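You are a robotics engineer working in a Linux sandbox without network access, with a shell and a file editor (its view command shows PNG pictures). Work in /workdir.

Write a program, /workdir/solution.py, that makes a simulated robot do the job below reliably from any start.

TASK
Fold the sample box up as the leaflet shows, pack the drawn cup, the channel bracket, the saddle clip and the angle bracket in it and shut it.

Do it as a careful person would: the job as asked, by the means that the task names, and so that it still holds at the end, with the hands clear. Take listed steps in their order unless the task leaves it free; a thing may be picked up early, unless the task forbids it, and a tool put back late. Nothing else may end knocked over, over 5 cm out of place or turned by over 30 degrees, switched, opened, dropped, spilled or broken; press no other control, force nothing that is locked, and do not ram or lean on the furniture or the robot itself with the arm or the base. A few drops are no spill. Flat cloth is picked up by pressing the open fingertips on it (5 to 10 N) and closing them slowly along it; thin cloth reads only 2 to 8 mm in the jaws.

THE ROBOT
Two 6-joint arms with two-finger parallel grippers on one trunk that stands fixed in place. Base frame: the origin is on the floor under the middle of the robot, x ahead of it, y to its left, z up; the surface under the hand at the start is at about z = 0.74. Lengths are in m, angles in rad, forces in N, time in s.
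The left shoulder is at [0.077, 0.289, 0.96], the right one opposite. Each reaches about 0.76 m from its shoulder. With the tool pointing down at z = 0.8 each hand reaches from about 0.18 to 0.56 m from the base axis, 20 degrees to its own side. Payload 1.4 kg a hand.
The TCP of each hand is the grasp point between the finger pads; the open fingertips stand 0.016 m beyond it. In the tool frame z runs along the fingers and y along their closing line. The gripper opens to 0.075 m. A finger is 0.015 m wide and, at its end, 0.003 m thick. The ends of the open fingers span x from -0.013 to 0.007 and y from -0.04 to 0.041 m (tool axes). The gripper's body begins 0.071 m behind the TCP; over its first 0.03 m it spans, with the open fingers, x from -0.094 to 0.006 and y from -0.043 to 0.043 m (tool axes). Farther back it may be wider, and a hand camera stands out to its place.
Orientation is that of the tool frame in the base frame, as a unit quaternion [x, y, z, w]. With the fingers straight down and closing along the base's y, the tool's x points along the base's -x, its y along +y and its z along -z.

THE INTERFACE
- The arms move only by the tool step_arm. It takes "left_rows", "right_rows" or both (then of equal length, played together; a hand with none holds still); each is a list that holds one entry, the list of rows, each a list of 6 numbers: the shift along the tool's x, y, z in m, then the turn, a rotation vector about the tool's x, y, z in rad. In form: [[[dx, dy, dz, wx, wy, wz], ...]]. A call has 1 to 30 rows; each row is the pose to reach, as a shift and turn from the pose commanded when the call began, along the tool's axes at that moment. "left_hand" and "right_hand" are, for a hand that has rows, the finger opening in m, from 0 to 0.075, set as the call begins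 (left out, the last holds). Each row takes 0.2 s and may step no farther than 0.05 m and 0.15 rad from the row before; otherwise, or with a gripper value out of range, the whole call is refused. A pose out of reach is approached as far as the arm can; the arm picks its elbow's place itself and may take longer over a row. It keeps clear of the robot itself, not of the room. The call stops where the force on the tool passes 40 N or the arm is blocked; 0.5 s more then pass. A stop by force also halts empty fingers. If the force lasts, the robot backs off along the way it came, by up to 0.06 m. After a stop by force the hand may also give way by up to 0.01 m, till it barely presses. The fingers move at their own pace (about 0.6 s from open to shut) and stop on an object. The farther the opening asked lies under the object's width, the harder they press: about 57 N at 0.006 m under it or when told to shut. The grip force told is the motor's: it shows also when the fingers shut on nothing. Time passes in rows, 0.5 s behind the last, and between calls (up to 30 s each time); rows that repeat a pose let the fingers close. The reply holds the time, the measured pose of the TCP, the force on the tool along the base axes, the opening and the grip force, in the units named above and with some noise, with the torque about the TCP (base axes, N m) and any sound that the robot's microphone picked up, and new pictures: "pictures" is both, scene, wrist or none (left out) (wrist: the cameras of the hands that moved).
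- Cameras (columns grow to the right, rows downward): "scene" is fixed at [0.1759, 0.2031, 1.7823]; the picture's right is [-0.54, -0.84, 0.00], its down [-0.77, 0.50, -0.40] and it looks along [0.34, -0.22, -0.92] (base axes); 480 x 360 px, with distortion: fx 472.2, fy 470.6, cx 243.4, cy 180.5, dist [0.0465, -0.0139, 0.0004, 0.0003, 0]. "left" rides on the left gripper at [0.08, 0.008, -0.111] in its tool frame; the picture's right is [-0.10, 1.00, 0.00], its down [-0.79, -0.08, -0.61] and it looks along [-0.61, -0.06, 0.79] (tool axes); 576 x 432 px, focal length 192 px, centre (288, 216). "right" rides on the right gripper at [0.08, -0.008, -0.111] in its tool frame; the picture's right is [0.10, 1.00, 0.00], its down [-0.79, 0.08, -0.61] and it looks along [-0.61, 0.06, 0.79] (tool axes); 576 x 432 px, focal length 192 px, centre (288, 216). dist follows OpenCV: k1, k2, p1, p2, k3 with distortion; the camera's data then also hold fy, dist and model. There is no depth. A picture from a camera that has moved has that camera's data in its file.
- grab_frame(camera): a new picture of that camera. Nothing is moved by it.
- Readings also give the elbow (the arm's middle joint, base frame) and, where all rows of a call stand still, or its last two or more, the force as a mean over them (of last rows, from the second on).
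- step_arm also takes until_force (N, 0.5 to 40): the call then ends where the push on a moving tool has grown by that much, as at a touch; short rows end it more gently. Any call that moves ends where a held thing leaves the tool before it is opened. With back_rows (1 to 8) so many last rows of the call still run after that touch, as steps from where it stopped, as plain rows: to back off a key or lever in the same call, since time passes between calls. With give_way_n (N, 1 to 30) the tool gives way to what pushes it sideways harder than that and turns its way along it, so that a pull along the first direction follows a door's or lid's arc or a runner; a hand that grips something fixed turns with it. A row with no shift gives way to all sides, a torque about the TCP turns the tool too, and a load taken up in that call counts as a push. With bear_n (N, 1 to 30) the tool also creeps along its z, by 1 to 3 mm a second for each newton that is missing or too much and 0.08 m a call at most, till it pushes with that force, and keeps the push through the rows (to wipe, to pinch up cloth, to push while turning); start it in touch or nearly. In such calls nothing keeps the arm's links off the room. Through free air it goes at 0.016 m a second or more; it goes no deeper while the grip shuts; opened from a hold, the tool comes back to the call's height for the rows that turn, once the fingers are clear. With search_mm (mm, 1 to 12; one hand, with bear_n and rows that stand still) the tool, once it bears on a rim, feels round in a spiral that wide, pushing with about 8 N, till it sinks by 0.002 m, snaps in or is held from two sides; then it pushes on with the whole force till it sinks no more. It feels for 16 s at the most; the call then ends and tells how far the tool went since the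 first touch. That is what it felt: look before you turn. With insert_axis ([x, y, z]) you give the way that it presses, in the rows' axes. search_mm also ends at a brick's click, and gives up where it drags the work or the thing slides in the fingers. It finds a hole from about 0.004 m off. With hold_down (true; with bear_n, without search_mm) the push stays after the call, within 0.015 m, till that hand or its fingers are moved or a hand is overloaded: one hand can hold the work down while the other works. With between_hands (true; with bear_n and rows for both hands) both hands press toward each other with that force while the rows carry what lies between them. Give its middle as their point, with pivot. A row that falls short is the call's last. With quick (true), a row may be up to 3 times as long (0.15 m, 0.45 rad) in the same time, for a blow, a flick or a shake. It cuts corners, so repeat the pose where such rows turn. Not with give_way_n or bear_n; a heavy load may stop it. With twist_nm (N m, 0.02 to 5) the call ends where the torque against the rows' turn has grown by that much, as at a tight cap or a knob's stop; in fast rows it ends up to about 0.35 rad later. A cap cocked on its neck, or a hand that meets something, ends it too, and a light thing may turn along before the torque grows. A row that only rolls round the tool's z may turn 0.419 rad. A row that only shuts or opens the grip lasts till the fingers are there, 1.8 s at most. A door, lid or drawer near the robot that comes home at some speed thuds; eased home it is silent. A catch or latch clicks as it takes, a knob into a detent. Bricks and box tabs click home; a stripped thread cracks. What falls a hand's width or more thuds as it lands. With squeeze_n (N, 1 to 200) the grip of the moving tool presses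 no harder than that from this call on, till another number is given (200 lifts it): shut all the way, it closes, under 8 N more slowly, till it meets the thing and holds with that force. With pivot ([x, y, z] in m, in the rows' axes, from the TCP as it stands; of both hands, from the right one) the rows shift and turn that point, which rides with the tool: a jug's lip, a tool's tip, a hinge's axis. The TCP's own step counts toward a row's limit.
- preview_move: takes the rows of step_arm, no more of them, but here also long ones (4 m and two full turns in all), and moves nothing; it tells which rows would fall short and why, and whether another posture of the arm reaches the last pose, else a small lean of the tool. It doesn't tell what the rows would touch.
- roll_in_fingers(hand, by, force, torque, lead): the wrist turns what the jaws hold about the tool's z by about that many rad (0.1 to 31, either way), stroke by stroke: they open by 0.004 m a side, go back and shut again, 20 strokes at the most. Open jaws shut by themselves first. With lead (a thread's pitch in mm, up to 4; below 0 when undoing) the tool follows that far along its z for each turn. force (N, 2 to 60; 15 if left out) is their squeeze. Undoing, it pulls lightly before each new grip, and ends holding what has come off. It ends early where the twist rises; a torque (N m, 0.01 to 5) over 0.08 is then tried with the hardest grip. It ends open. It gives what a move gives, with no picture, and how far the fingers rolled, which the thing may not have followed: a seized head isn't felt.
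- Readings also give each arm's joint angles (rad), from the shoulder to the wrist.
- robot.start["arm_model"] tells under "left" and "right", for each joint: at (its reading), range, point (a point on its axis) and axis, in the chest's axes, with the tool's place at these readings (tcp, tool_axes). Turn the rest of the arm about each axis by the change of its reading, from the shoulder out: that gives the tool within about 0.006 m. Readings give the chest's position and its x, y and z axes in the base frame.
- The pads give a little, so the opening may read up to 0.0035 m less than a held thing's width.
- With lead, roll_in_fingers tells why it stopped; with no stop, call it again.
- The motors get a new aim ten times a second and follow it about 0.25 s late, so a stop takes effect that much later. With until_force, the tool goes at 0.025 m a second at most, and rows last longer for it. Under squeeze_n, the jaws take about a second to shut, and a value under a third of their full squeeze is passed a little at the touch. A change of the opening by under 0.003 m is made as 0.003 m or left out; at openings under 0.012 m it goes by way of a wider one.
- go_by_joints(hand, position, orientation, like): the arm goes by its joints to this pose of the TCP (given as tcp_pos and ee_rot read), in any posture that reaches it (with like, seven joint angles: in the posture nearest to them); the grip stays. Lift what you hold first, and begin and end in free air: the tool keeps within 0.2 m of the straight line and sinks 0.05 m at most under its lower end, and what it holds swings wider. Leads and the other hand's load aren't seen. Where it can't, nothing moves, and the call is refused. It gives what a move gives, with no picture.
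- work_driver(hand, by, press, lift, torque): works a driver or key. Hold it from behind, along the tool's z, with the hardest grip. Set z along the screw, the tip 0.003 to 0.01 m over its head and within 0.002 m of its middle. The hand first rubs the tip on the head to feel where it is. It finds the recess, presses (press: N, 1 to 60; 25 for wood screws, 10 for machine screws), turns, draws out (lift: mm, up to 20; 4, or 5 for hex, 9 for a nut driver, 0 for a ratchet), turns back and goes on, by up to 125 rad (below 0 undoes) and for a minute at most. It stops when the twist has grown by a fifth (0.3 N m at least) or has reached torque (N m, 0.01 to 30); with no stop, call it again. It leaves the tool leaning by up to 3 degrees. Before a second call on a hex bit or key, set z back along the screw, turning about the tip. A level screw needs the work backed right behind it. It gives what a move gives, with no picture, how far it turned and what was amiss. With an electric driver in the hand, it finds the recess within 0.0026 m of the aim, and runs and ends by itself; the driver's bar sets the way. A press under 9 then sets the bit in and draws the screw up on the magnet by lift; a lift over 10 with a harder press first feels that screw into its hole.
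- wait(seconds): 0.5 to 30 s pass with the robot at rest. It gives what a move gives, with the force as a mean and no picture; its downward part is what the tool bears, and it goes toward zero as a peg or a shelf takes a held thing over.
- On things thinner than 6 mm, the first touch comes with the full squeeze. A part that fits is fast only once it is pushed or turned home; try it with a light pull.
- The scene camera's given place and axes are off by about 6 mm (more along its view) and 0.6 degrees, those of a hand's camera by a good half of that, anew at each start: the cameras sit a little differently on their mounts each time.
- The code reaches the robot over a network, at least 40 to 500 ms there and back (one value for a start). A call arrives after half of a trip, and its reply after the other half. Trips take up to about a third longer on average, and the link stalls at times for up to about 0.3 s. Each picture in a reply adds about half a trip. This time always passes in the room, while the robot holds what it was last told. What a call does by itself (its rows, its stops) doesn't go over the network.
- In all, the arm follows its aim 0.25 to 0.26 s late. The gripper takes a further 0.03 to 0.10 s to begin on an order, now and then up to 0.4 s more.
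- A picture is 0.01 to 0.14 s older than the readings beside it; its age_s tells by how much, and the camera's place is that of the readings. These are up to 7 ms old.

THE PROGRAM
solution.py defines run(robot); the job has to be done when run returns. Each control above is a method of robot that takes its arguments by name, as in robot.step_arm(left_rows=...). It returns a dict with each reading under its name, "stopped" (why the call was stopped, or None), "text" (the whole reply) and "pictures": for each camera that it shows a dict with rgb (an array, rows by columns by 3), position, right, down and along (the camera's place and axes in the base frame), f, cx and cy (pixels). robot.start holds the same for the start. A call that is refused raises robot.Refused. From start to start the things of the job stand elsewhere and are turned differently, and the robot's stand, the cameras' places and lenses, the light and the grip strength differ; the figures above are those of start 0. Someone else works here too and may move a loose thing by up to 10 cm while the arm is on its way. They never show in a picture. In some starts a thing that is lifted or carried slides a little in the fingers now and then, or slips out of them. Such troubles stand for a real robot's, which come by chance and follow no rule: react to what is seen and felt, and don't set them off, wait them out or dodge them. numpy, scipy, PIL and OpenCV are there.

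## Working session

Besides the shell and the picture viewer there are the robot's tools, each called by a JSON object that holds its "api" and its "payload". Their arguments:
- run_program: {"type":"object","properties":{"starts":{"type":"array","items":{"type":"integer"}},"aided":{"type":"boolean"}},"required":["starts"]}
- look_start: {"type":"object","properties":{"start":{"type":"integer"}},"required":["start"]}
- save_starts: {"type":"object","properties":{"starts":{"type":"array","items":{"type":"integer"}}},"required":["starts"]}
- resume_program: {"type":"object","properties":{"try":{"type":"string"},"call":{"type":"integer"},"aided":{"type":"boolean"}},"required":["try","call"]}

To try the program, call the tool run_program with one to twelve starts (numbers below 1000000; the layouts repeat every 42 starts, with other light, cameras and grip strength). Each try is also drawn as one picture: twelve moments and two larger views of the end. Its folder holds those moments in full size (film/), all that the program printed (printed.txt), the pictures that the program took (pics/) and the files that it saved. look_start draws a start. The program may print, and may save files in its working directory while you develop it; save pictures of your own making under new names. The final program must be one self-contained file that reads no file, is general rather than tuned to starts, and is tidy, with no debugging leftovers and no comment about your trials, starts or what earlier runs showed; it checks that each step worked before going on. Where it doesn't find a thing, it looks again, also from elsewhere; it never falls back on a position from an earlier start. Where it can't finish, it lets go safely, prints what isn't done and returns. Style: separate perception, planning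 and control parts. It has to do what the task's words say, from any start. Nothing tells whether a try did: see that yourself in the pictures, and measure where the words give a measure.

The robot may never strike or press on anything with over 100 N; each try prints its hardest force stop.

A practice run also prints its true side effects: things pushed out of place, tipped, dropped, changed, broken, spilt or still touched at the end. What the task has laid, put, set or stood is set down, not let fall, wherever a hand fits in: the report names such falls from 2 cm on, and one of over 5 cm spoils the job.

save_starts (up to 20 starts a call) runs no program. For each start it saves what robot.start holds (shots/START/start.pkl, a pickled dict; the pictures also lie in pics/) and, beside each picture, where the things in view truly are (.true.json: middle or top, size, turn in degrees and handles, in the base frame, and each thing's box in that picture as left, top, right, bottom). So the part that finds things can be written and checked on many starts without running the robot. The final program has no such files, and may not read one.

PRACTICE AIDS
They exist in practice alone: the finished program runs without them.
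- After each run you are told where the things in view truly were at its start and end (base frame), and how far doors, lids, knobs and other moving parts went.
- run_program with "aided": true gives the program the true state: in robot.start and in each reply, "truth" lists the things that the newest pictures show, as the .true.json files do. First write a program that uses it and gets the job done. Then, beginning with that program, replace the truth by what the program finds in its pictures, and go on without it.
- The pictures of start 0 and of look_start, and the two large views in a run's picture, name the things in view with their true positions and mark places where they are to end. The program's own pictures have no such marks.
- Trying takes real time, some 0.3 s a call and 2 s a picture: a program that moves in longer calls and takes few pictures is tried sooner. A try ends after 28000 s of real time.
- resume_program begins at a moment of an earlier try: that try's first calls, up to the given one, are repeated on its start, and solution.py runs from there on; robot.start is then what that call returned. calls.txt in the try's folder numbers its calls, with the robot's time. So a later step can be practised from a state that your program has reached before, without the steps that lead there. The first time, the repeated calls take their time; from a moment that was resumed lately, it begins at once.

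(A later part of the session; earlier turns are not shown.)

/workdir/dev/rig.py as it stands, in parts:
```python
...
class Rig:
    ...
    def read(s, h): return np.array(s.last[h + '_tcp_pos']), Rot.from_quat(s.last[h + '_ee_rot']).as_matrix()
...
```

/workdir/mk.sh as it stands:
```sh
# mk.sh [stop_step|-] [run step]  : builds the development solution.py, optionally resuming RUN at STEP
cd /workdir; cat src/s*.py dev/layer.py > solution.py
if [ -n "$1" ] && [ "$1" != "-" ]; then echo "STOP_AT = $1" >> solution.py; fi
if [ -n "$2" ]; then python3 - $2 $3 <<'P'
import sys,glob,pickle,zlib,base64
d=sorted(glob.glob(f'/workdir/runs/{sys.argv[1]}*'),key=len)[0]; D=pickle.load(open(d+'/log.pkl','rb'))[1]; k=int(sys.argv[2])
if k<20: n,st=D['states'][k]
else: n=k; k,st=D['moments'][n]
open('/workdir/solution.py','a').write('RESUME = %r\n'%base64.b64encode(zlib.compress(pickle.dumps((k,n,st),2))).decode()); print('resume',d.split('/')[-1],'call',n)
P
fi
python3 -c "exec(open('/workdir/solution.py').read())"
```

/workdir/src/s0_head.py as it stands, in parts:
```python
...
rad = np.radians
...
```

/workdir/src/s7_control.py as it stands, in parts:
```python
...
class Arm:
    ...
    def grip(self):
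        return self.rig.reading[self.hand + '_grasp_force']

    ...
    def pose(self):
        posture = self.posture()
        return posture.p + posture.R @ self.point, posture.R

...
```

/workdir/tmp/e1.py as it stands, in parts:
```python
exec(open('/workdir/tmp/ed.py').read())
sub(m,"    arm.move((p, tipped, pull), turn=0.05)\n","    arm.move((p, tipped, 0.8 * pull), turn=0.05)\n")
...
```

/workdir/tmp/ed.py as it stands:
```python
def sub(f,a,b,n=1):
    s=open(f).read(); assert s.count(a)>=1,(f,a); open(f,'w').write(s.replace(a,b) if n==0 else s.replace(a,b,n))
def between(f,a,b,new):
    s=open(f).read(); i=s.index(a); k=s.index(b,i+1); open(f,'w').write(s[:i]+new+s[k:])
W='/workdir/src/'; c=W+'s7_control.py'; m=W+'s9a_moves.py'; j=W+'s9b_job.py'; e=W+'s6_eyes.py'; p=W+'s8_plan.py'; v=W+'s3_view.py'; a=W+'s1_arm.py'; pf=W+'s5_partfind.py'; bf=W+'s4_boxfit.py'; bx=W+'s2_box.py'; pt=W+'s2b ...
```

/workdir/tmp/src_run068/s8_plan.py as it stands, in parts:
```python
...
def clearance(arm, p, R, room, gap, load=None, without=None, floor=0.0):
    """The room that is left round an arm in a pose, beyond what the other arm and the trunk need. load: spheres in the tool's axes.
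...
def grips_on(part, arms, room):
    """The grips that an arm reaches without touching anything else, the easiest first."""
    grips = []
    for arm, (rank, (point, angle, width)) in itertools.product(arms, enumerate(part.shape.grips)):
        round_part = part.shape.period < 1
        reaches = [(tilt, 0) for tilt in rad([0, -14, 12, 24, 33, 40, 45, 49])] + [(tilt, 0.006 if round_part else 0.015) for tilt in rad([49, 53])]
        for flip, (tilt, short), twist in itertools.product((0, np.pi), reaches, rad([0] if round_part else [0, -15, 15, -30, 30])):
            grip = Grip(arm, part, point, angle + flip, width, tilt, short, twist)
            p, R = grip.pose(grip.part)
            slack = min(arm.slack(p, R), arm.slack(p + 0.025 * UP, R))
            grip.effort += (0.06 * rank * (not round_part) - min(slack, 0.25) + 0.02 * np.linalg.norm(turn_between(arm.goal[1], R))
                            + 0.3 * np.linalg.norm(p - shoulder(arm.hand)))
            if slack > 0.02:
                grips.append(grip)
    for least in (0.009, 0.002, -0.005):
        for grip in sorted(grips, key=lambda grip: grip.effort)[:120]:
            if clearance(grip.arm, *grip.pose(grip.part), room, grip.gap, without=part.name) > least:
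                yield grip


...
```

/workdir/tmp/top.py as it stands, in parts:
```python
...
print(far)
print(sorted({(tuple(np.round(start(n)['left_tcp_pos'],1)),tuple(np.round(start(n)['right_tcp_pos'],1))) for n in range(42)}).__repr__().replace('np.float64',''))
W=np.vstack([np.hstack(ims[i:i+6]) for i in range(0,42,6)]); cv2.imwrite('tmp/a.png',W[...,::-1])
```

```bash
cd /workdir; python3 - <<'P'
exec(open('/workdir/tmp/ed.py').read())
sub(p,"rad([0, -14, 12, 24, 33, 40, 45, 49])","rad([0, -14, -26, 12, 24, 33, 40, 45, 49])")
sub(p,"            if clearance(grip.arm, *grip.pose(grip.part), room, grip.gap, without=part.name) > least:","            if all(clearance(grip.arm, *grip.pose(grip.part, height), room, grip.gap, without=part.name) > least for height in (0, 0.035)):")
P
python3 tmp/g21.py | sed 's/np.float64//g'
```

```text
angle bracket (0.21, 0.452) 139 64 [([24, 42, 49], 2, 26, (-0.02)), ([21, 41, 42], 32, 26, (0.03))] best ([29, 34, 34], 2, 26, (0.11))
angle bracket (0.2, 0.452) 139 26 [([14, 36, 39], 2, 26, (-0.03)), ([20, 24, 24], 2, 26, (0.11))] best ([20, 24, 24], 2, 26, (0.11))
angle bracket (0.2, 0.452) 100 2 [([3, 29, 25], 2, 26, (0.23)), ([5, 11, 11], 32, 26, (0.29))] best ([5, 11, 11], 32, 26, (0.29))
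angle bracket (0.2, 0.452) 50 0 [] best None
angle bracket (0.2, 0.452) 0 0 [] best None
angle bracket (0.2, 0.452) -60 1 [([10, 6, -7], 32, 26, (0.31))] best ([10, 6, -7], 32, 26, (0.31))
angle bracket (0.2, 0.452) -120 35 [([15, 15, 15], 2, 0, (-0.01)), ([20, 18, 9], 32, 26, (0.18))] best ([20, 18, 9], 32, 26, (0.18))
channel bracket (0.21, 0.3) 0 15 [([17, 37, 61], 46, 26, (0.02)), ([17, 38, 52], 46, 26, (0.15))] best ([20, 39, 43], 46, 26, (0.28))
channel bracket (0.21, 0.3) 30 18 [([18, 38, 42], 46, 26, (0.02)), ([16, 37, 50], 46, 26, (0.15))] best ([22, 35, 33], 46, 26, (0.16))
channel bracket (0.21, 0.3) 60 16 [([22, 17, 17], 46, 26, (0.03)), ([17, 30, 28], 46, 26, (0.15))] best ([22, 17, 17], 46, 26, (0.03))
channel bracket (0.21, 0.3) 90 9 [([15, 8, 8], 46, 26, (0.29)), ([15, 8, 8], 46, 26, (0.35))] best ([15, 8, 8], 46, 26, (0.29))
channel bracket (0.21, 0.3) 120 8 [([10, 26, 24], 30, 26, (0.09)), ([15, 8, 8], 30, 26, (0.23))] best ([10, 26, 24], 30, 26, (0.09))
channel bracket (0.21, 0.3) 150 12 [([15, 17, 17], 30, 26, (-0.03)), ([16, 37, 50], 46, 26, (0.21))] best ([16, 37, 50], 46, 26, (0.21))
saddle clip (0.21, 0.3) 0 8 [([15, 9, 9], 24, 26, (0.23)), ([4, 30, 48], 24, 26, (0.02))] best ([15, 9, 9], 24, 26, (0.23))
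saddle clip (0.21, 0.3) 30 8 [([10, 28, 26], 24, 26, (0.15)), ([15, 9, 9], 24, 26, (0.29))] best ([10, 28, 26], 24, 26, (0.15))
saddle clip (0.21, 0.3) 60 10 [([15, 19, 19], 24, 26, (0.03)), ([15, 19, 19], 24, 26, (0.03))] best ([15, 19, 19], 24, 26, (0.03))
saddle clip (0.21, 0.3) 90 8 [([15, 9, 9], 24, 26, (0.29)), ([4, 30, 48], 24, 26, (-0.04))] best ([15, 9, 9], 24, 26, (0.29))
saddle clip (0.21, 0.3) 120 8 [([10, 28, 26], 24, 26, (0.09)), ([15, 9, 9], 24, 26, (0.23))] best ([10, 28, 26], 24, 26, (0.09))
saddle clip (0.21, 0.3) 150 10 [([15, 19, 19], 24, 26, (-0.03)), ([15, 19, 19], 24, 26, (-0.03))] best ([15, 19, 19], 24, 26, (-0.03))
drawn cup (0.21, 0.3) 0 9 [([10, 27, 25], 40, 26, (-0.04)), ([15, 12, 12], 40, 26, (-0.03))] best ([15, 12, 12], 40, 26, (-0.03))
```

```bash
cd /workdir; sh mk.sh -; echo "MAX_TRIES=5" >> solution.py; rm -rf tmp/src_run069; cp -r src tmp/src_run069; python3 dev/dry2.py 10 22 2>&1 | cut -c1-300; (nohup python3 dev/dry2.py 10 > tmp/dry_all.txt 2>&1 &)
```

```text
22 edge 0.24 t1128 calls 539 looks 73 cpu 32 angl0 sadl0 drar0 char0 sadl0 angl0
     wall::travel room -0.003; flap::travel room -0.003; wall::lift_by_wing arms 0.011; lid::tuck_in arms 0.024
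```

{"api": "run_program", "payload": {"starts": [22,21,53,57,50,45,47,51,69,56,75,67], "aided": true}}

```text
start 22: the program ran to its end; ended at 1486 s after 909 calls; force stops 0; side effects: none; picture: runs/069_start22/film.png
truly, at the start (base frame, m): sample box middle [0.47, 0.028, 0.741], turned -162.0 degrees; drawn cup middle [0.328, -0.456, 0.749], turned 107.0 degrees; sample box inside top [0.471, 0.026, 0.743], turned -162.0 degrees; channel bracket middle [0.415, -0.379, 0.749], turned -172.0 degrees; saddle clip middle [0.579, 0.282, 0.749], turned -179.0 degrees; angle bracket middle [0.313, 0.25, 0.749], turned -26.0 degrees; sample box right back ear middle [0.396, -0.108, 0.741], turned to 0.0 degrees (shut 90.0, open 0.0); sample box right side middle [0.363, -0.006, 0.741], turned to 0.0 degrees (shut 90.0, open 0.0); sample box right lid wing middle [0.438, -0.205, 0.741], turned to 0.0 degrees (shut 90.0, open 0.0); sample box back wall middle [0.503, -0.074, 0.741], turned to -0.0 degrees (shut 90.0, open 0.0); sample box right front ear middle [0.331, 0.096, 0.741], turned to -0.0 degrees (shut 90.0, open 0.0); sample box lid middle [0.534, -0.171, 0.741], turned to 0.0 degrees (shut 90.0, open 0.0); sample box front wall middle [0.437, 0.13, 0.741], turned to -0.0 degrees (shut 90.0, open 0.0); sample box lid flap middle [0.564, -0.264, 0.741], turned to 0.0 degrees (shut 90.0, open 0.0); sample box wall top middle [0.429, 0.158, 0.741], turned to -0.0 degrees (shut 90.0, open 0.0); sample box left back ear middle [0.609, -0.04, 0.741], turned to 0.0 degrees (shut 90.0, open 0.0)
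truly, at the end (base frame, m): sample box middle [0.364, 0.022, 0.741], turned 179.0 degrees; sample box inside top [0.364, 0.02, 0.743], turned 179.0 degrees; sample box wall top middle [0.365, 0.1, 0.792], turned to 94.3 degrees (shut 90.0, open 0.0); sample box front wall middle [0.365, 0.104, 0.767], turned to 89.5 degrees (shut 90.0, open 0.0); sample box inner wall middle [0.365, 0.097, 0.767], turned to 84.9 degrees (shut 90.0, open 0.0); sample box lid flap middle [0.365, 0.092, 0.767], turned to 85.6 degrees (shut 90.0, open 0.0); sample box back wall middle [0.363, -0.061, 0.767], turned to 87.7 degrees (shut 90.0, open 0.0); sample box right side middle [0.278, 0.023, 0.767], turned to 91.1 degrees (shut 90.0, open 0.0); sample box right lid wing middle [0.282, 0.019, 0.77], turned to 91.1 degrees (shut 90.0, open 0.0); sample box lid middle [0.364, 0.015, 0.79], turned to 94.1 degrees (shut 90.0, open 0.0)
truly, parts that move: sample box right back ear turns from 90 (shut) to 0 (open) degrees: 0 at the start, -73.7 to 164.2 on the way, 89.6 at the end; sample box right side turns from 90 (shut) to 0 (open) degrees: 0 at the start, 0 to 159.5 on the way, 91.1 at the end; sample box right lid wing turns from 90 (shut) to 0 (open) degrees: 0 at the start, 0 to 170 on the way, 91.1 at the end; sample box back wall turns from 90 (shut) to 0 (open) degrees: -0 at the start, -0.9 to 90.6 on the way, 87.7 at the end; sample box right front ear turns from 90 (shut) to 0 (open) degrees: -0 at the start, -73.8 to 152.1 on the way, 89.6 at the end; sample box lid turns from 90 (shut) to 0 (open) degrees: 0 at the start, -1.2 to 94.1 on the way, 94.1 at the end; sample box front wall turns from 90 (shut) to 0 (open) degrees: -0 at the start, -0.2 to 90.5 on the way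, 89.5 at the end; sample box lid flap turns from 90 (shut) to 0 (open) degrees: 0 at the start, 0 to 113.4 on the way, 85.6 at the end
The box is folded, packed and shut.

start 21: the program ran to its end; ended at 2717 s after 1481 calls; force stops 0; side effects: none; picture: runs/069_start21/film.png
truly, at the start (base frame, m): sample box middle [0.318, -0.004, 0.741], turned 14.0 degrees; drawn cup middle [0.397, -0.306, 0.749], turned -85.0 degrees; sample box inside top [0.318, -0.002, 0.743], turned 14.0 degrees; channel bracket middle [0.307, -0.263, 0.749], turned -3.0 degrees; saddle clip middle [0.276, 0.425, 0.749], turned 88.0 degrees; angle bracket middle [0.195, 0.457, 0.749], turned 139.0 degrees; sample box left side middle [0.209, -0.031, 0.741], turned to 0.0 degrees (shut 90.0, open 0.0); sample box front wall middle [0.344, -0.108, 0.741], turned to -0.0 degrees (shut 90.0, open 0.0); sample box left front ear middle [0.236, -0.135, 0.741], turned to -0.0 degrees (shut 90.0, open 0.0); sample box wall top middle [0.352, -0.136, 0.741], turned to -0.0 degrees (shut 90.0, open 0.0); sample box inner wall middle [0.359, -0.163, 0.741], turned to -0.0 degrees (shut 90.0, open 0.0); sample box back wall middle [0.291, 0.1, 0.741], turned to -0.0 degrees (shut 90.0, open 0.0); sample box left back ear middle [0.183, 0.072, 0.741], turned to 0.0 degrees (shut 90.0, open 0.0); sample box right side middle [0.427, 0.024, 0.741], turned to 0.0 degrees (shut 90.0, open 0.0); sample box right front ear middle [0.453, -0.08, 0.741], turned to -0.0 degrees (shut 90.0, open 0.0); sample box lid middle [0.266, 0.199, 0.741], turned to 0.0 degrees (shut 90.0, open 0.0)
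truly, at the end (base frame, m): sample box middle [0.387, -0.04, 0.741], turned 2.0 degrees; drawn cup middle [0.434, -0.402, 0.749], turned -85.0 degrees; sample box inside top [0.387, -0.039, 0.743], turned 2.0 degrees; channel bracket middle [0.312, -0.407, 0.749], turned -3.0 degrees; saddle clip middle [0.276, 0.425, 0.749], turned 88.0 degrees; angle bracket middle [0.195, 0.457, 0.749], turned 139.0 degrees; sample box lid flap middle [0.377, 0.266, 0.742], turned to 0.0 degrees (shut 90.0, open 0.0); sample box inner wall middle [0.391, -0.177, 0.787], turned to 10.1 degrees (shut 90.0, open 0.0); sample box wall top middle [0.391, -0.172, 0.759], turned to 54.2 degrees (shut 90.0, open 0.0); sample box left lid wing middle [0.279, 0.169, 0.742], turned to 0.0 degrees (shut 90.0, open 0.0); sample box front wall middle [0.39, -0.147, 0.749], turned to 16.6 degrees (shut 90.0, open 0.0); sample box left front ear middle [0.331, -0.121, 0.768], turned to 89.4 degrees (shut 90.0, open 0.0); sample box lid middle [0.38, 0.169, 0.742], turned to -0.0 degrees (shut 90.0, open 0.0); sample box right front ear middle [0.448, -0.117, 0.768], turned to 89.4 degrees (shut 90.0, open 0.0); sample box right lid wing middle [0.482, 0.175, 0.742], turned to 0.0 degrees (shut 90.0, open 0.0); sample box left side middle [0.3, -0.043, 0.767], turned to 88.1 degrees (shut 90.0, open 0.0)
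truly, parts that move: sample box left side turns from 90 (shut) to 0 (open) degrees: 0 at the start, 0 to 147.8 on the way, 88.1 at the end; sample box front wall turns from 90 (shut) to 0 (open) degrees: -0 at the start, -0.2 to 90.6 on the way, 16.6 at the end; sample box left front ear turns from 90 (shut) to 0 (open) degrees: -0 at the start, -31.9 to 152.3 on the way, 89.4 at the end; sample box wall top turns from 90 (shut) to 0 (open) degrees: -0 at the start, -0.1 to 106.3 on the way, 54.2 at the end; sample box inner wall turns from 90 (shut) to 0 (open) degrees: -0 at the start, -0.9 to 23.9 on the way, 10.1 at the end; sample box back wall turns from 90 (shut) to 0 (open) degrees: -0 at the start, -0.4 to 0.5 on the way, 0 at the end; sample box left back ear turns from 90 (shut) to 0 (open) degrees: 0 at the start, -31.9 to 0.2 on the way, -13.4 at the end; sample box right side turns from 90 (shut) to 0 (open) degrees: 0 at the start, 0 to 147 on the way, 87.5 at the end
Trying to roll and lock the front wall: the front wall does not lock
Trying to roll and lock the front wall: the front wall does not lock
Trying to roll and lock the front wall: the front wall does not lock
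Trying to roll and lock the front wall: the front wall does not lock
Trying to roll and lock the front wall: the front wall does not lock
Not done: roll and lock the front wall, turn in the back ears, fold the wings and the flap, raise the back wall, pack the parts, shut the lid.

start 53: the program ran to its end; ended at 1493 s after 861 calls; force stops 0; side effects: none; picture: runs/069_start53/film.png
truly, at the start (base frame, m): sample box middle [0.284, 0.043, 0.741], turned 162.0 degrees; drawn cup middle [0.419, -0.363, 0.749], turned -38.0 degrees; sample box inside top [0.284, 0.041, 0.743], turned 162.0 degrees; channel bracket middle [0.396, -0.21, 0.749], turned -126.0 degrees; saddle clip middle [0.239, 0.316, 0.749], turned -31.0 degrees; angle bracket middle [0.34, 0.436, 0.749], turned -22.0 degrees; sample box inner wall middle [0.336, 0.199, 0.741], turned to -0.0 degrees (shut 90.0, open 0.0); sample box left back ear middle [0.358, -0.093, 0.741], turned to 0.0 degrees (shut 90.0, open 0.0); sample box wall top middle [0.327, 0.172, 0.741], turned to -0.0 degrees (shut 90.0, open 0.0); sample box left lid wing middle [0.315, -0.191, 0.741], turned to 0.0 degrees (shut 90.0, open 0.0); sample box back wall middle [0.251, -0.059, 0.741], turned to -0.0 degrees (shut 90.0, open 0.0); sample box front wall middle [0.318, 0.145, 0.741], turned to -0.0 degrees (shut 90.0, open 0.0); sample box lid middle [0.219, -0.156, 0.741], turned to -0.0 degrees (shut 90.0, open 0.0); sample box right front ear middle [0.212, 0.18, 0.741], turned to -0.0 degrees (shut 90.0, open 0.0); sample box left side middle [0.391, 0.008, 0.741], turned to -0.0 degrees (shut 90.0, open 0.0); sample box left front ear middle [0.424, 0.11, 0.741], turned to -0.0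 degrees (shut 90.0, open 0.0)
truly, at the end (base frame, m): sample box middle [0.386, 0.017, 0.741], turned -180.0 degrees; sample box inside top [0.386, 0.015, 0.743], turned -180.0 degrees; sample box wall top middle [0.386, 0.096, 0.792], turned to 93.4 degrees (shut 90.0, open 0.0); sample box front wall middle [0.386, 0.099, 0.767], turned to 89.5 degrees (shut 90.0, open 0.0); sample box inner wall middle [0.386, 0.092, 0.767], turned to 85.8 degrees (shut 90.0, open 0.0); sample box lid flap middle [0.386, 0.087, 0.769], turned to 86.5 degrees (shut 90.0, open 0.0); sample box right back ear middle [0.328, -0.061, 0.767], turned to 90.0 degrees (shut 90.0, open 0.0); sample box back wall middle [0.386, -0.065, 0.767], turned to 87.6 degrees (shut 90.0, open 0.0); sample box right side middle [0.3, 0.017, 0.767], turned to 89.7 degrees (shut 90.0, open 0.0); sample box right lid wing middle [0.304, 0.013, 0.772], turned to 90.2 degrees (shut 90.0, open 0.0); sample box lid middle [0.386, 0.01, 0.791], turned to 93.3 degrees (shut 90.0, open 0.0)
truly, parts that move: sample box inner wall turns from 90 (shut) to 0 (open) degrees: -0 at the start, -0 to 111.1 on the way, 85.8 at the end; sample box left back ear turns from 90 (shut) to 0 (open) degrees: 0 at the start, -23.7 to 156.8 on the way, 89.6 at the end; sample box wall top turns from 90 (shut) to 0 (open) degrees: -0 at the start, -0.2 to 98 on the way, 93.4 at the end; sample box left lid wing turns from 90 (shut) to 0 (open) degrees: 0 at the start, 0 to 172 on the way, 99.9 at the end; sample box back wall turns from 90 (shut) to 0 (open) degrees: -0 at the start, -1 to 90.5 on the way, 87.6 at the end; sample box front wall turns from 90 (shut) to 0 (open) degrees: -0 at the start, -0.2 to 90.6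 on the way, 89.5 at the end; sample box lid turns from 90 (shut) to 0 (open) degrees: -0 at the start, -6.8 to 93.3 on the way, 93.3 at the end; sample box right front ear turns from 90 (shut) to 0 (open) degrees: -0 at the start, -38.3 to 152.3 on the way, 89.6 at the end
The box is folded, packed and shut.

start 57: the program ran to its end; ended at 1674 s after 847 calls; force stops 0; side effects: none; picture: runs/069_start57/film.png
truly, at the start (base frame, m): sample box middle [0.416, -0.036, 0.741], turned 9.0 degrees; drawn cup middle [0.247, -0.015, 0.749], turned -166.0 degrees; sample box inside top [0.416, -0.034, 0.743], turned 9.0 degrees; channel bracket middle [0.419, -0.388, 0.749], turned 82.0 degrees; saddle clip middle [0.335, 0.357, 0.749], turned 29.0 degrees; angle bracket middle [0.482, 0.333, 0.749], turned -163.0 degrees; sample box lid middle [0.382, 0.171, 0.741], turned to 0.0 degrees (shut 90.0, open 0.0); sample box left lid wing middle [0.282, 0.158, 0.741], turned to 0.0 degrees (shut 90.0, open 0.0); sample box lid flap middle [0.367, 0.267, 0.741], turned to 0.0 degrees (shut 90.0, open 0.0); sample box back wall middle [0.399, 0.07, 0.741], turned to -0.0 degrees (shut 90.0, open 0.0); sample box right lid wing middle [0.482, 0.19, 0.741], turned to 0.0 degrees (shut 90.0, open 0.0); sample box left back ear middle [0.288, 0.051, 0.741], turned to 0.0 degrees (shut 90.0, open 0.0); sample box right back ear middle [0.509, 0.087, 0.741], turned to 0.0 degrees (shut 90.0, open 0.0); sample box left front ear middle [0.323, -0.16, 0.741], turned to -0.0 degrees (shut 90.0, open 0.0); sample box left side middle [0.305, -0.054, 0.741], turned to 0.0 degrees (shut 90.0, open 0.0); sample box front wall middle [0.433, -0.142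, 0.741], turned to -0.0 degrees (shut 90.0, open 0.0)
truly, at the end (base frame, m): sample box middle [0.386, -0.026, 0.741], turned -1.0 degrees; channel bracket middle [0.354, -0.05, 0.752], turned 127.0 degrees; sample box wall top middle [0.385, -0.105, 0.792], turned to 93.9 degrees (shut 90.0, open 0.0); sample box front wall middle [0.385, -0.108, 0.767], turned to 89.5 degrees (shut 90.0, open 0.0); sample box inner wall middle [0.385, -0.101, 0.767], turned to 85.3 degrees (shut 90.0, open 0.0); sample box lid flap middle [0.385, -0.097, 0.767], turned to 85.7 degrees (shut 90.0, open 0.0); sample box left back ear middle [0.33, 0.053, 0.767], turned to 90.0 degrees (shut 90.0, open 0.0); sample box back wall middle [0.388, 0.056, 0.767], turned to 87.7 degrees (shut 90.0, open 0.0); sample box left side middle [0.3, -0.025, 0.767], turned to 89.7 degrees (shut 90.0, open 0.0); sample box left lid wing middle [0.305, -0.02, 0.77], turned to 90.4 degrees (shut 90.0, open 0.0); sample box lid middle [0.387, -0.019, 0.79], turned to 94.0 degrees (shut 90.0, open 0.0)
truly, parts that move: sample box lid turns from 90 (shut) to 0 (open) degrees: 0 at the start, -1.1 to 94 on the way, 94 at the end; sample box left lid wing turns from 90 (shut) to 0 (open) degrees: 0 at the start, 0 to 167.6 on the way, 90.4 at the end; sample box lid flap turns from 90 (shut) to 0 (open) degrees: 0 at the start, 0 to 113.9 on the way, 85.7 at the end; sample box back wall turns from 90 (shut) to 0 (open) degrees: -0 at the start, -0.9 to 90.6 on the way, 87.7 at the end; sample box right lid wing turns from 90 (shut) to 0 (open) degrees: 0 at the start, 0 to 170 on the way, 99.2 at the end; sample box left back ear turns from 90 (shut) to 0 (open) degrees: 0 at the start, -36.5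 to 161.8 on the way, 90 at the end; sample box right back ear turns from 90 (shut) to 0 (open) degrees: 0 at the start, -35.8 to 159.4 on the way, 89.8 at the end; sample box left front ear turns from 90 (shut) to 0 (open) degrees: -0 at the start, -36.5 to 152.1 on the way, 89.6 at the end
The box is folded, packed and shut.

start 50: the program ran to its end; ended at 1508 s after 940 calls; force stops 0; side effects: none; picture: runs/069_start50/film.png
truly, at the start (base frame, m): sample box middle [0.418, -0.041, 0.741], turned 167.0 degrees; drawn cup middle [0.557, -0.312, 0.749], turned 65.0 degrees; sample box inside top [0.418, -0.042, 0.743], turned 167.0 degrees; channel bracket middle [0.703, -0.278, 0.749], turned 11.0 degrees; saddle clip middle [0.514, 0.25, 0.749], turned -132.0 degrees; angle bracket middle [0.422, 0.339, 0.749], turned -130.0 degrees; sample box right front ear middle [0.333, 0.089, 0.741], turned to -0.0 degrees (shut 90.0, open 0.0); sample box right side middle [0.309, -0.016, 0.741], turned to 0.0 degrees (shut 90.0, open 0.0); sample box wall top middle [0.448, 0.092, 0.741], turned to -0.0 degrees (shut 90.0, open 0.0); sample box front wall middle [0.442, 0.064, 0.741], turned to -0.0 degrees (shut 90.0, open 0.0); sample box inner wall middle [0.455, 0.12, 0.741], turned to -0.0 degrees (shut 90.0, open 0.0); sample box lid flap middle [0.351, -0.34, 0.741], turned to 0.0 degrees (shut 90.0, open 0.0); sample box right back ear middle [0.286, -0.12, 0.741], turned to 0.0 degrees (shut 90.0, open 0.0); sample box left front ear middle [0.551, 0.039, 0.741], turned to -0.0 degrees (shut 90.0, open 0.0); sample box back wall middle [0.395, -0.145, 0.741], turned to -0.0 degrees (shut 90.0, open 0.0); sample box left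 side middle [0.528, -0.066, 0.741], turned to 0.0 degrees (shut 90.0, open 0.0)
truly, at the end (base frame, m): sample box middle [0.38, 0.018, 0.741], turned 179.0 degrees; sample box inside top [0.38, 0.017, 0.743], turned 179.0 degrees; sample box wall top middle [0.381, 0.097, 0.792], turned to 92.8 degrees (shut 90.0, open 0.0); sample box front wall middle [0.381, 0.1, 0.767], turned to 89.5 degrees (shut 90.0, open 0.0); sample box inner wall middle [0.381, 0.093, 0.767], turned to 86.4 degrees (shut 90.0, open 0.0); sample box lid flap middle [0.381, 0.089, 0.769], turned to 86.4 degrees (shut 90.0, open 0.0); sample box right back ear middle [0.32, -0.059, 0.767], turned to 90.0 degrees (shut 90.0, open 0.0); sample box back wall middle [0.378, -0.064, 0.767], turned to 87.6 degrees (shut 90.0, open 0.0); sample box right side middle [0.293, 0.02, 0.767], turned to 89.6 degrees (shut 90.0, open 0.0); sample box right lid wing middle [0.298, 0.016, 0.771], turned to 90.8 degrees (shut 90.0, open 0.0); sample box lid middle [0.379, 0.011, 0.791], turned to 93.3 degrees (shut 90.0, open 0.0)
truly, parts that move: sample box right front ear turns from 90 (shut) to 0 (open) degrees: -0 at the start, -30.4 to 151.6 on the way, 89.6 at the end; sample box right side turns from 90 (shut) to 0 (open) degrees: 0 at the start, 0 to 147.5 on the way, 89.6 at the end; sample box wall top turns from 90 (shut) to 0 (open) degrees: -0 at the start, -0.2 to 98.5 on the way, 92.8 at the end; sample box front wall turns from 90 (shut) to 0 (open) degrees: -0 at the start, -0.2 to 90.7 on the way, 89.5 at the end; sample box inner wall turns from 90 (shut) to 0 (open) degrees: -0 at the start, -0.5 to 109.6 on the way, 86.4 at the end; sample box lid flap turns from 90 (shut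) to 0 (open) degrees: 0 at the start, 0 to 115.7 on the way, 86.4 at the end; sample box right back ear turns from 90 (shut) to 0 (open) degrees: 0 at the start, -30.3 to 161.9 on the way, 90 at the end; sample box left front ear turns from 90 (shut) to 0 (open) degrees: -0 at the start, -20.2 to 151.1 on the way, 89.6 at the end
The box is folded, packed and shut.

start 45: the program ran to its end; ended at 1917 s after 901 calls; force stops 1, the hardest at 40 N; side effects: none; picture: runs/069_start45/film.png
truly, at the start (base frame, m): sample box middle [0.355, -0.083, 0.741], turned 11.0 degrees; drawn cup middle [0.515, -0.343, 0.749], turned 175.0 degrees; sample box inside top [0.355, -0.082, 0.743], turned 11.0 degrees; channel bracket middle [0.251, -0.311, 0.749], turned 7.0 degrees; saddle clip middle [0.541, 0.164, 0.749], turned 59.0 degrees; angle bracket middle [0.289, 0.432, 0.749], turned 38.0 degrees; sample box front wall middle [0.376, -0.189, 0.741], turned to -0.0 degrees (shut 90.0, open 0.0); sample box wall top middle [0.382, -0.217, 0.741], turned to -0.0 degrees (shut 90.0, open 0.0); sample box inner wall middle [0.387, -0.245, 0.741], turned to -0.0 degrees (shut 90.0, open 0.0); sample box left front ear middle [0.266, -0.211, 0.741], turned to -0.0 degrees (shut 90.0, open 0.0); sample box left side middle [0.245, -0.105, 0.741], turned to 0.0 degrees (shut 90.0, open 0.0); sample box right front ear middle [0.486, -0.167, 0.741], turned to -0.0 degrees (shut 90.0, open 0.0); sample box right side middle [0.465, -0.061, 0.741], turned to 0.0 degrees (shut 90.0, open 0.0); sample box back wall middle [0.334, 0.022, 0.741], turned to -0.0 degrees (shut 90.0, open 0.0); sample box left back ear middle [0.224, -0.001, 0.741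], turned to 0.0 degrees (shut 90.0, open 0.0); sample box lid flap middle [0.295, 0.217, 0.741], turned to 0.0 degrees (shut 90.0, open 0.0)
truly, at the end (base frame, m): sample box middle [0.387, -0.007, 0.741], turned 1.0 degrees; channel bracket middle [0.352, -0.03, 0.752], turned 129.0 degrees; sample box wall top middle [0.388, -0.086, 0.792], turned to 92.3 degrees (shut 90.0, open 0.0); sample box front wall middle [0.388, -0.089, 0.767], turned to 89.4 degrees (shut 90.0, open 0.0); sample box inner wall middle [0.388, -0.082, 0.767], turned to 86.9 degrees (shut 90.0, open 0.0); sample box lid flap middle [0.388, -0.078, 0.767], turned to 86.1 degrees (shut 90.0, open 0.0); sample box left back ear middle [0.327, 0.07, 0.767], turned to 89.5 degrees (shut 90.0, open 0.0); sample box back wall middle [0.385, 0.075, 0.767], turned to 88.0 degrees (shut 90.0, open 0.0); sample box left side middle [0.3, -0.008, 0.767], turned to 89.5 degrees (shut 90.0, open 0.0); sample box left lid wing middle [0.305, -0.004, 0.77], turned to 90.4 degrees (shut 90.0, open 0.0); sample box lid middle [0.387, 0.0, 0.79], turned to 93.7 degrees (shut 90.0, open 0.0)
truly, parts that move: sample box front wall turns from 90 (shut) to 0 (open) degrees: -0 at the start, -0.2 to 90.6 on the way, 89.4 at the end; sample box wall top turns from 90 (shut) to 0 (open) degrees: -0 at the start, -0.2 to 98.4 on the way, 92.3 at the end; sample box inner wall turns from 90 (shut) to 0 (open) degrees: -0 at the start, -0 to 109.5 on the way, 86.9 at the end; sample box left front ear turns from 90 (shut) to 0 (open) degrees: -0 at the start, -25.9 to 151.9 on the way, 89.6 at the end; sample box left side turns from 90 (shut) to 0 (open) degrees: 0 at the start, 0 to 145.6 on the way,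 89.5 at the end; sample box right front ear turns from 90 (shut) to 0 (open) degrees: -0 at the start, -26.5 to 151.5 on the way, 89.6 at the end; sample box right side turns from 90 (shut) to 0 (open) degrees: 0 at the start, 0 to 145.8 on the way, 89.5 at the end; sample box back wall turns from 90 (shut) to 0 (open) degrees: -0 at the start, -0.9 to 90.5 on the way, 88 at the end
Trying to fold the wings and the flap: stopped in row 2 (left hand): the force on the tool passed its limit at 40 N (the readings are from after the stop); the commanded pose is now the measured one
The box is folded, packed and shut.

start 47: the program ran to its end; ended at 1920 s after 976 calls; force stops 0; side effects: none; picture: runs/069_start47/film.png
truly, at the start (base frame, m): sample box middle [0.493, 0.017, 0.741], turned 22.0 degrees; drawn cup middle [0.411, -0.24, 0.749], turned 23.0 degrees; sample box inside top [0.493, 0.018, 0.743], turned 22.0 degrees; channel bracket middle [0.323, -0.149, 0.749], turned 93.0 degrees; saddle clip middle [0.591, 0.312, 0.749], turned 106.0 degrees; angle bracket middle [0.422, 0.409, 0.749], turned 14.0 degrees; sample box left lid wing middle [0.319, 0.176, 0.741], turned to 0.0 degrees (shut 90.0, open 0.0); sample box lid middle [0.415, 0.211, 0.741], turned to 0.0 degrees (shut 90.0, open 0.0); sample box lid flap middle [0.378, 0.301, 0.741], turned to 0.0 degrees (shut 90.0, open 0.0); sample box left side middle [0.389, -0.025, 0.741], turned to 0.0 degrees (shut 90.0, open 0.0); sample box left front ear middle [0.43, -0.125, 0.741], turned to -0.0 degrees (shut 90.0, open 0.0); sample box left back ear middle [0.349, 0.074, 0.741], turned to 0.0 degrees (shut 90.0, open 0.0); sample box back wall middle [0.453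, 0.116, 0.741], turned to -0.0 degrees (shut 90.0, open 0.0); sample box right lid wing middle [0.508, 0.252, 0.741], turned to 0.0 degrees (shut 90.0, open 0.0); sample box front wall middle [0.533, -0.083, 0.741], turned to -0.0 degrees (shut 90.0, open 0.0); sample box wall top middle [0.544, -0.109, 0.741], turned to -0.0 degrees (shut 90.0, open 0.0)
truly, at the end (base frame, m): sample box middle [0.38, -0.02, 0.741], turned 1.0 degrees; channel bracket middle [0.348, -0.044, 0.752], turned 121.0 degrees; sample box wall top middle [0.381, -0.099, 0.792], turned to 93.4 degrees (shut 90.0, open 0.0); sample box front wall middle [0.381, -0.102, 0.767], turned to 89.5 degrees (shut 90.0, open 0.0); sample box inner wall middle [0.381, -0.095, 0.767], turned to 85.8 degrees (shut 90.0, open 0.0); sample box lid flap middle [0.381, -0.09, 0.768], turned to 86.2 degrees (shut 90.0, open 0.0); sample box left back ear middle [0.321, 0.057, 0.767], turned to 90.1 degrees (shut 90.0, open 0.0); sample box back wall middle [0.379, 0.062, 0.767], turned to 87.6 degrees (shut 90.0, open 0.0); sample box left side middle [0.294, -0.021, 0.767], turned to 89.7 degrees (shut 90.0, open 0.0); sample box left lid wing middle [0.298, -0.017, 0.771], turned to 90.6 degrees (shut 90.0, open 0.0); sample box lid middle [0.38, -0.013, 0.791], turned to 93.5 degrees (shut 90.0, open 0.0)
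truly, parts that move: sample box left lid wing turns from 90 (shut) to 0 (open) degrees: 0 at the start, 0 to 167.2 on the way, 90.6 at the end; sample box lid turns from 90 (shut) to 0 (open) degrees: 0 at the start, -1 to 93.5 on the way, 93.5 at the end; sample box lid flap turns from 90 (shut) to 0 (open) degrees: 0 at the start, 0 to 113.7 on the way, 86.2 at the end; sample box left side turns from 90 (shut) to 0 (open) degrees: 0 at the start, 0 to 149.1 on the way, 89.7 at the end; sample box left front ear turns from 90 (shut) to 0 (open) degrees: -0 at the start, -37.5 to 151.9 on the way, 89.6 at the end; sample box left back ear turns from 90 (shut) to 0 (open) degrees: 0 at the start, -37.5 to 161.4 on the way, 90.1 at the end; sample box back wall turns from 90 (shut) to 0 (open) degrees: -0 at the start, -1.2 to 90.5 on the way, 87.6 at the end; sample box right lid wing turns from 90 (shut) to 0 (open) degrees: 0 at the start, 0 to 172 on the way, 101 at the end
The box is folded, packed and shut.

start 51: the program ran to its end; ended at 1500 s after 917 calls; force stops 0; side effects: none; picture: runs/069_start51/film.png
truly, at the start (base frame, m): sample box middle [0.387, 0.088, 0.741], turned 174.0 degrees; drawn cup middle [0.38, -0.298, 0.749], turned -141.0 degrees; sample box inside top [0.387, 0.087, 0.743], turned 174.0 degrees; channel bracket middle [0.602, -0.085, 0.749], turned -95.0 degrees; saddle clip middle [0.499, 0.486, 0.749], turned -168.0 degrees; angle bracket middle [0.383, 0.388, 0.749], turned -146.0 degrees; sample box right back ear middle [0.265, -0.006, 0.741], turned to 0.0 degrees (shut 90.0, open 0.0); sample box right lid wing middle [0.265, -0.113, 0.741], turned to 0.0 degrees (shut 90.0, open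 0.0); sample box right front ear middle [0.287, 0.207, 0.741], turned to -0.0 degrees (shut 90.0, open 0.0); sample box back wall middle [0.376, -0.018, 0.741], turned to -0.0 degrees (shut 90.0, open 0.0); sample box right side middle [0.276, 0.1, 0.741], turned to -0.0 degrees (shut 90.0, open 0.0); sample box lid middle [0.366, -0.12, 0.741], turned to 0.0 degrees (shut 90.0, open 0.0); sample box front wall middle [0.398, 0.195, 0.741], turned to -0.0 degrees (shut 90.0, open 0.0); sample box wall top middle [0.401, 0.224, 0.741], turned to -0.0 degrees (shut 90.0, open 0.0); sample box inner wall middle [0.404, 0.252, 0.741], turned to -0.0 degrees (shut 90.0, open 0.0); sample box lid flap middle [0.356, -0.217, 0.741], turned to 0.0 degrees (shut 90.0, open 0.0)
truly, at the end (base frame, m): sample box middle [0.385, 0.02, 0.741], turned 180.0 degrees; sample box inside top [0.385, 0.019, 0.743], turned 180.0 degrees; sample box wall top middle [0.385, 0.099, 0.792], turned to 92.0 degrees (shut 90.0, open 0.0); sample box front wall middle [0.385, 0.102, 0.767], turned to 89.4 degrees (shut 90.0, open 0.0); sample box inner wall middle [0.385, 0.095, 0.767], turned to 87.2 degrees (shut 90.0, open 0.0); sample box lid flap middle [0.385, 0.091, 0.765], turned to 87.4 degrees (shut 90.0, open 0.0); sample box right back ear middle [0.327, -0.058, 0.767], turned to 89.6 degrees (shut 90.0, open 0.0); sample box back wall middle [0.385, -0.061, 0.767], turned to 89.6 degrees (shut 90.0, open 0.0); sample box right side middle [0.299, 0.021, 0.767], turned to 89.5 degrees (shut 90.0, open 0.0); sample box right lid wing middle [0.303, 0.018, 0.77], turned to 90.1 degrees (shut 90.0, open 0.0); sample box lid middle [0.385, 0.015, 0.789], turned to 92.7 degrees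 (shut 90.0, open 0.0)
truly, parts that move: sample box right back ear turns from 90 (shut) to 0 (open) degrees: 0 at the start, -33 to 162.1 on the way, 89.6 at the end; sample box right lid wing turns from 90 (shut) to 0 (open) degrees: 0 at the start, 0 to 165.8 on the way, 90.1 at the end; sample box right front ear turns from 90 (shut) to 0 (open) degrees: -0 at the start, -33 to 151.7 on the way, 89.6 at the end; sample box back wall turns from 90 (shut) to 0 (open) degrees: -0 at the start, -0.7 to 90.6 on the way, 89.6 at the end; sample box right side turns from 90 (shut) to 0 (open) degrees: -0 at the start, -0 to 148.1 on the way, 89.5 at the end; sample box lid turns from 90 (shut) to 0 (open) degrees: 0 at the start, -1.2 to 92.7 on the way, 92.7 at the end; sample box front wall turns from 90 (shut) to 0 (open) degrees: -0 at the start, -0.2 to 90.6 on the way, 89.4 at the end; sample box wall top turns from 90 (shut) to 0 (open) degrees: -0 at the start, -0.5 to 97.9 on the way, 92 at the end
The box is folded, packed and shut.

start 69: the program ran to its end; ended at 1761 s after 879 calls; force stops 0; side effects: none; picture: runs/069_start69/film.png
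truly, at the start (base frame, m): sample box middle [0.423, -0.107, 0.741], turned 18.0 degrees; drawn cup middle [0.277, -0.318, 0.749], turned -113.0 degrees; sample box inside top [0.423, -0.106, 0.743], turned 18.0 degrees; channel bracket middle [0.242, -0.244, 0.749], turned 36.0 degrees; saddle clip middle [0.302, 0.288, 0.749], turned 107.0 degrees; angle bracket middle [0.386, 0.381, 0.749], turned -159.0 degrees; sample box lid middle [0.36, 0.092, 0.741], turned to 0.0 degrees (shut 90.0, open 0.0); sample box lid flap middle [0.33, 0.185, 0.741], turned to 0.0 degrees (shut 90.0, open 0.0); sample box left lid wing middle [0.262, 0.064, 0.741], turned to 0.0 degrees (shut 90.0, open 0.0); sample box right lid wing middle [0.455, 0.126, 0.741], turned to 0.0 degrees (shut 90.0, open 0.0); sample box back wall middle [0.391, -0.005, 0.741], turned to -0.0 degrees (shut 90.0, open 0.0); sample box left side middle [0.317, -0.142, 0.741], turned to 0.0 degrees (shut 90.0, open 0.0); sample box left back ear middle [0.284, -0.04, 0.741], turned to 0.0 degrees (shut 90.0, open 0.0); sample box left front ear middle [0.35, -0.244, 0.741], turned to -0.0 degrees (shut 90.0, open 0.0); sample box right back ear middle [0.498, 0.028, 0.741], turned to 0.0 degrees (shut 90.0, open 0.0); sample box front wall middle [0.456, -0.21, 0.741], turned to -0.0 degrees (shut 90.0, open 0.0)
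truly, at the end (base frame, m): sample box middle [0.375, -0.04, 0.741], turned -2.0 degrees; channel bracket middle [0.338, -0.067, 0.752], turned 126.0 degrees; sample box wall top middle [0.373, -0.119, 0.792], turned to 93.8 degrees (shut 90.0, open 0.0); sample box front wall middle [0.373, -0.122, 0.767], turned to 89.5 degrees (shut 90.0, open 0.0); sample box inner wall middle [0.373, -0.115, 0.767], turned to 85.4 degrees (shut 90.0, open 0.0); sample box lid flap middle [0.373, -0.111, 0.767], turned to 85.6 degrees (shut 90.0, open 0.0); sample box left back ear middle [0.32, 0.039, 0.767], turned to 90.0 degrees (shut 90.0, open 0.0); sample box back wall middle [0.377, 0.042, 0.767], turned to 87.7 degrees (shut 90.0, open 0.0); sample box left side middle [0.289, -0.038, 0.767], turned to 90.4 degrees (shut 90.0, open 0.0); sample box left lid wing middle [0.293, -0.034, 0.77], turned to 90.5 degrees (shut 90.0, open 0.0); sample box lid middle [0.375, -0.033, 0.79], turned to 94.1 degrees (shut 90.0, open 0.0)
truly, parts that move: sample box lid turns from 90 (shut) to 0 (open) degrees: 0 at the start, -1.6 to 94.1 on the way, 94.1 at the end; sample box lid flap turns from 90 (shut) to 0 (open) degrees: 0 at the start, 0 to 113.2 on the way, 85.6 at the end; sample box left lid wing turns from 90 (shut) to 0 (open) degrees: 0 at the start, 0 to 168.8 on the way, 90.5 at the end; sample box right lid wing turns from 90 (shut) to 0 (open) degrees: 0 at the start, 0 to 172 on the way, 100.9 at the end; sample box back wall turns from 90 (shut) to 0 (open) degrees: -0 at the start, -0.6 to 90.5 on the way, 87.7 at the end; sample box left side turns from 90 (shut) to 0 (open) degrees: 0 at the start, 0 to 159 on the way, 90.4 at the end; sample box left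 back ear turns from 90 (shut) to 0 (open) degrees: 0 at the start, -72 to 164.6 on the way, 90 at the end; sample box left front ear turns from 90 (shut) to 0 (open) degrees: -0 at the start, -72 to 151.3 on the way, 89.6 at the end
The box is folded, packed and shut.

start 56: the program ran to its end; ended at 1653 s after 1029 calls; force stops 1, the hardest at 40 N; side effects: none; picture: runs/069_start56/film.png
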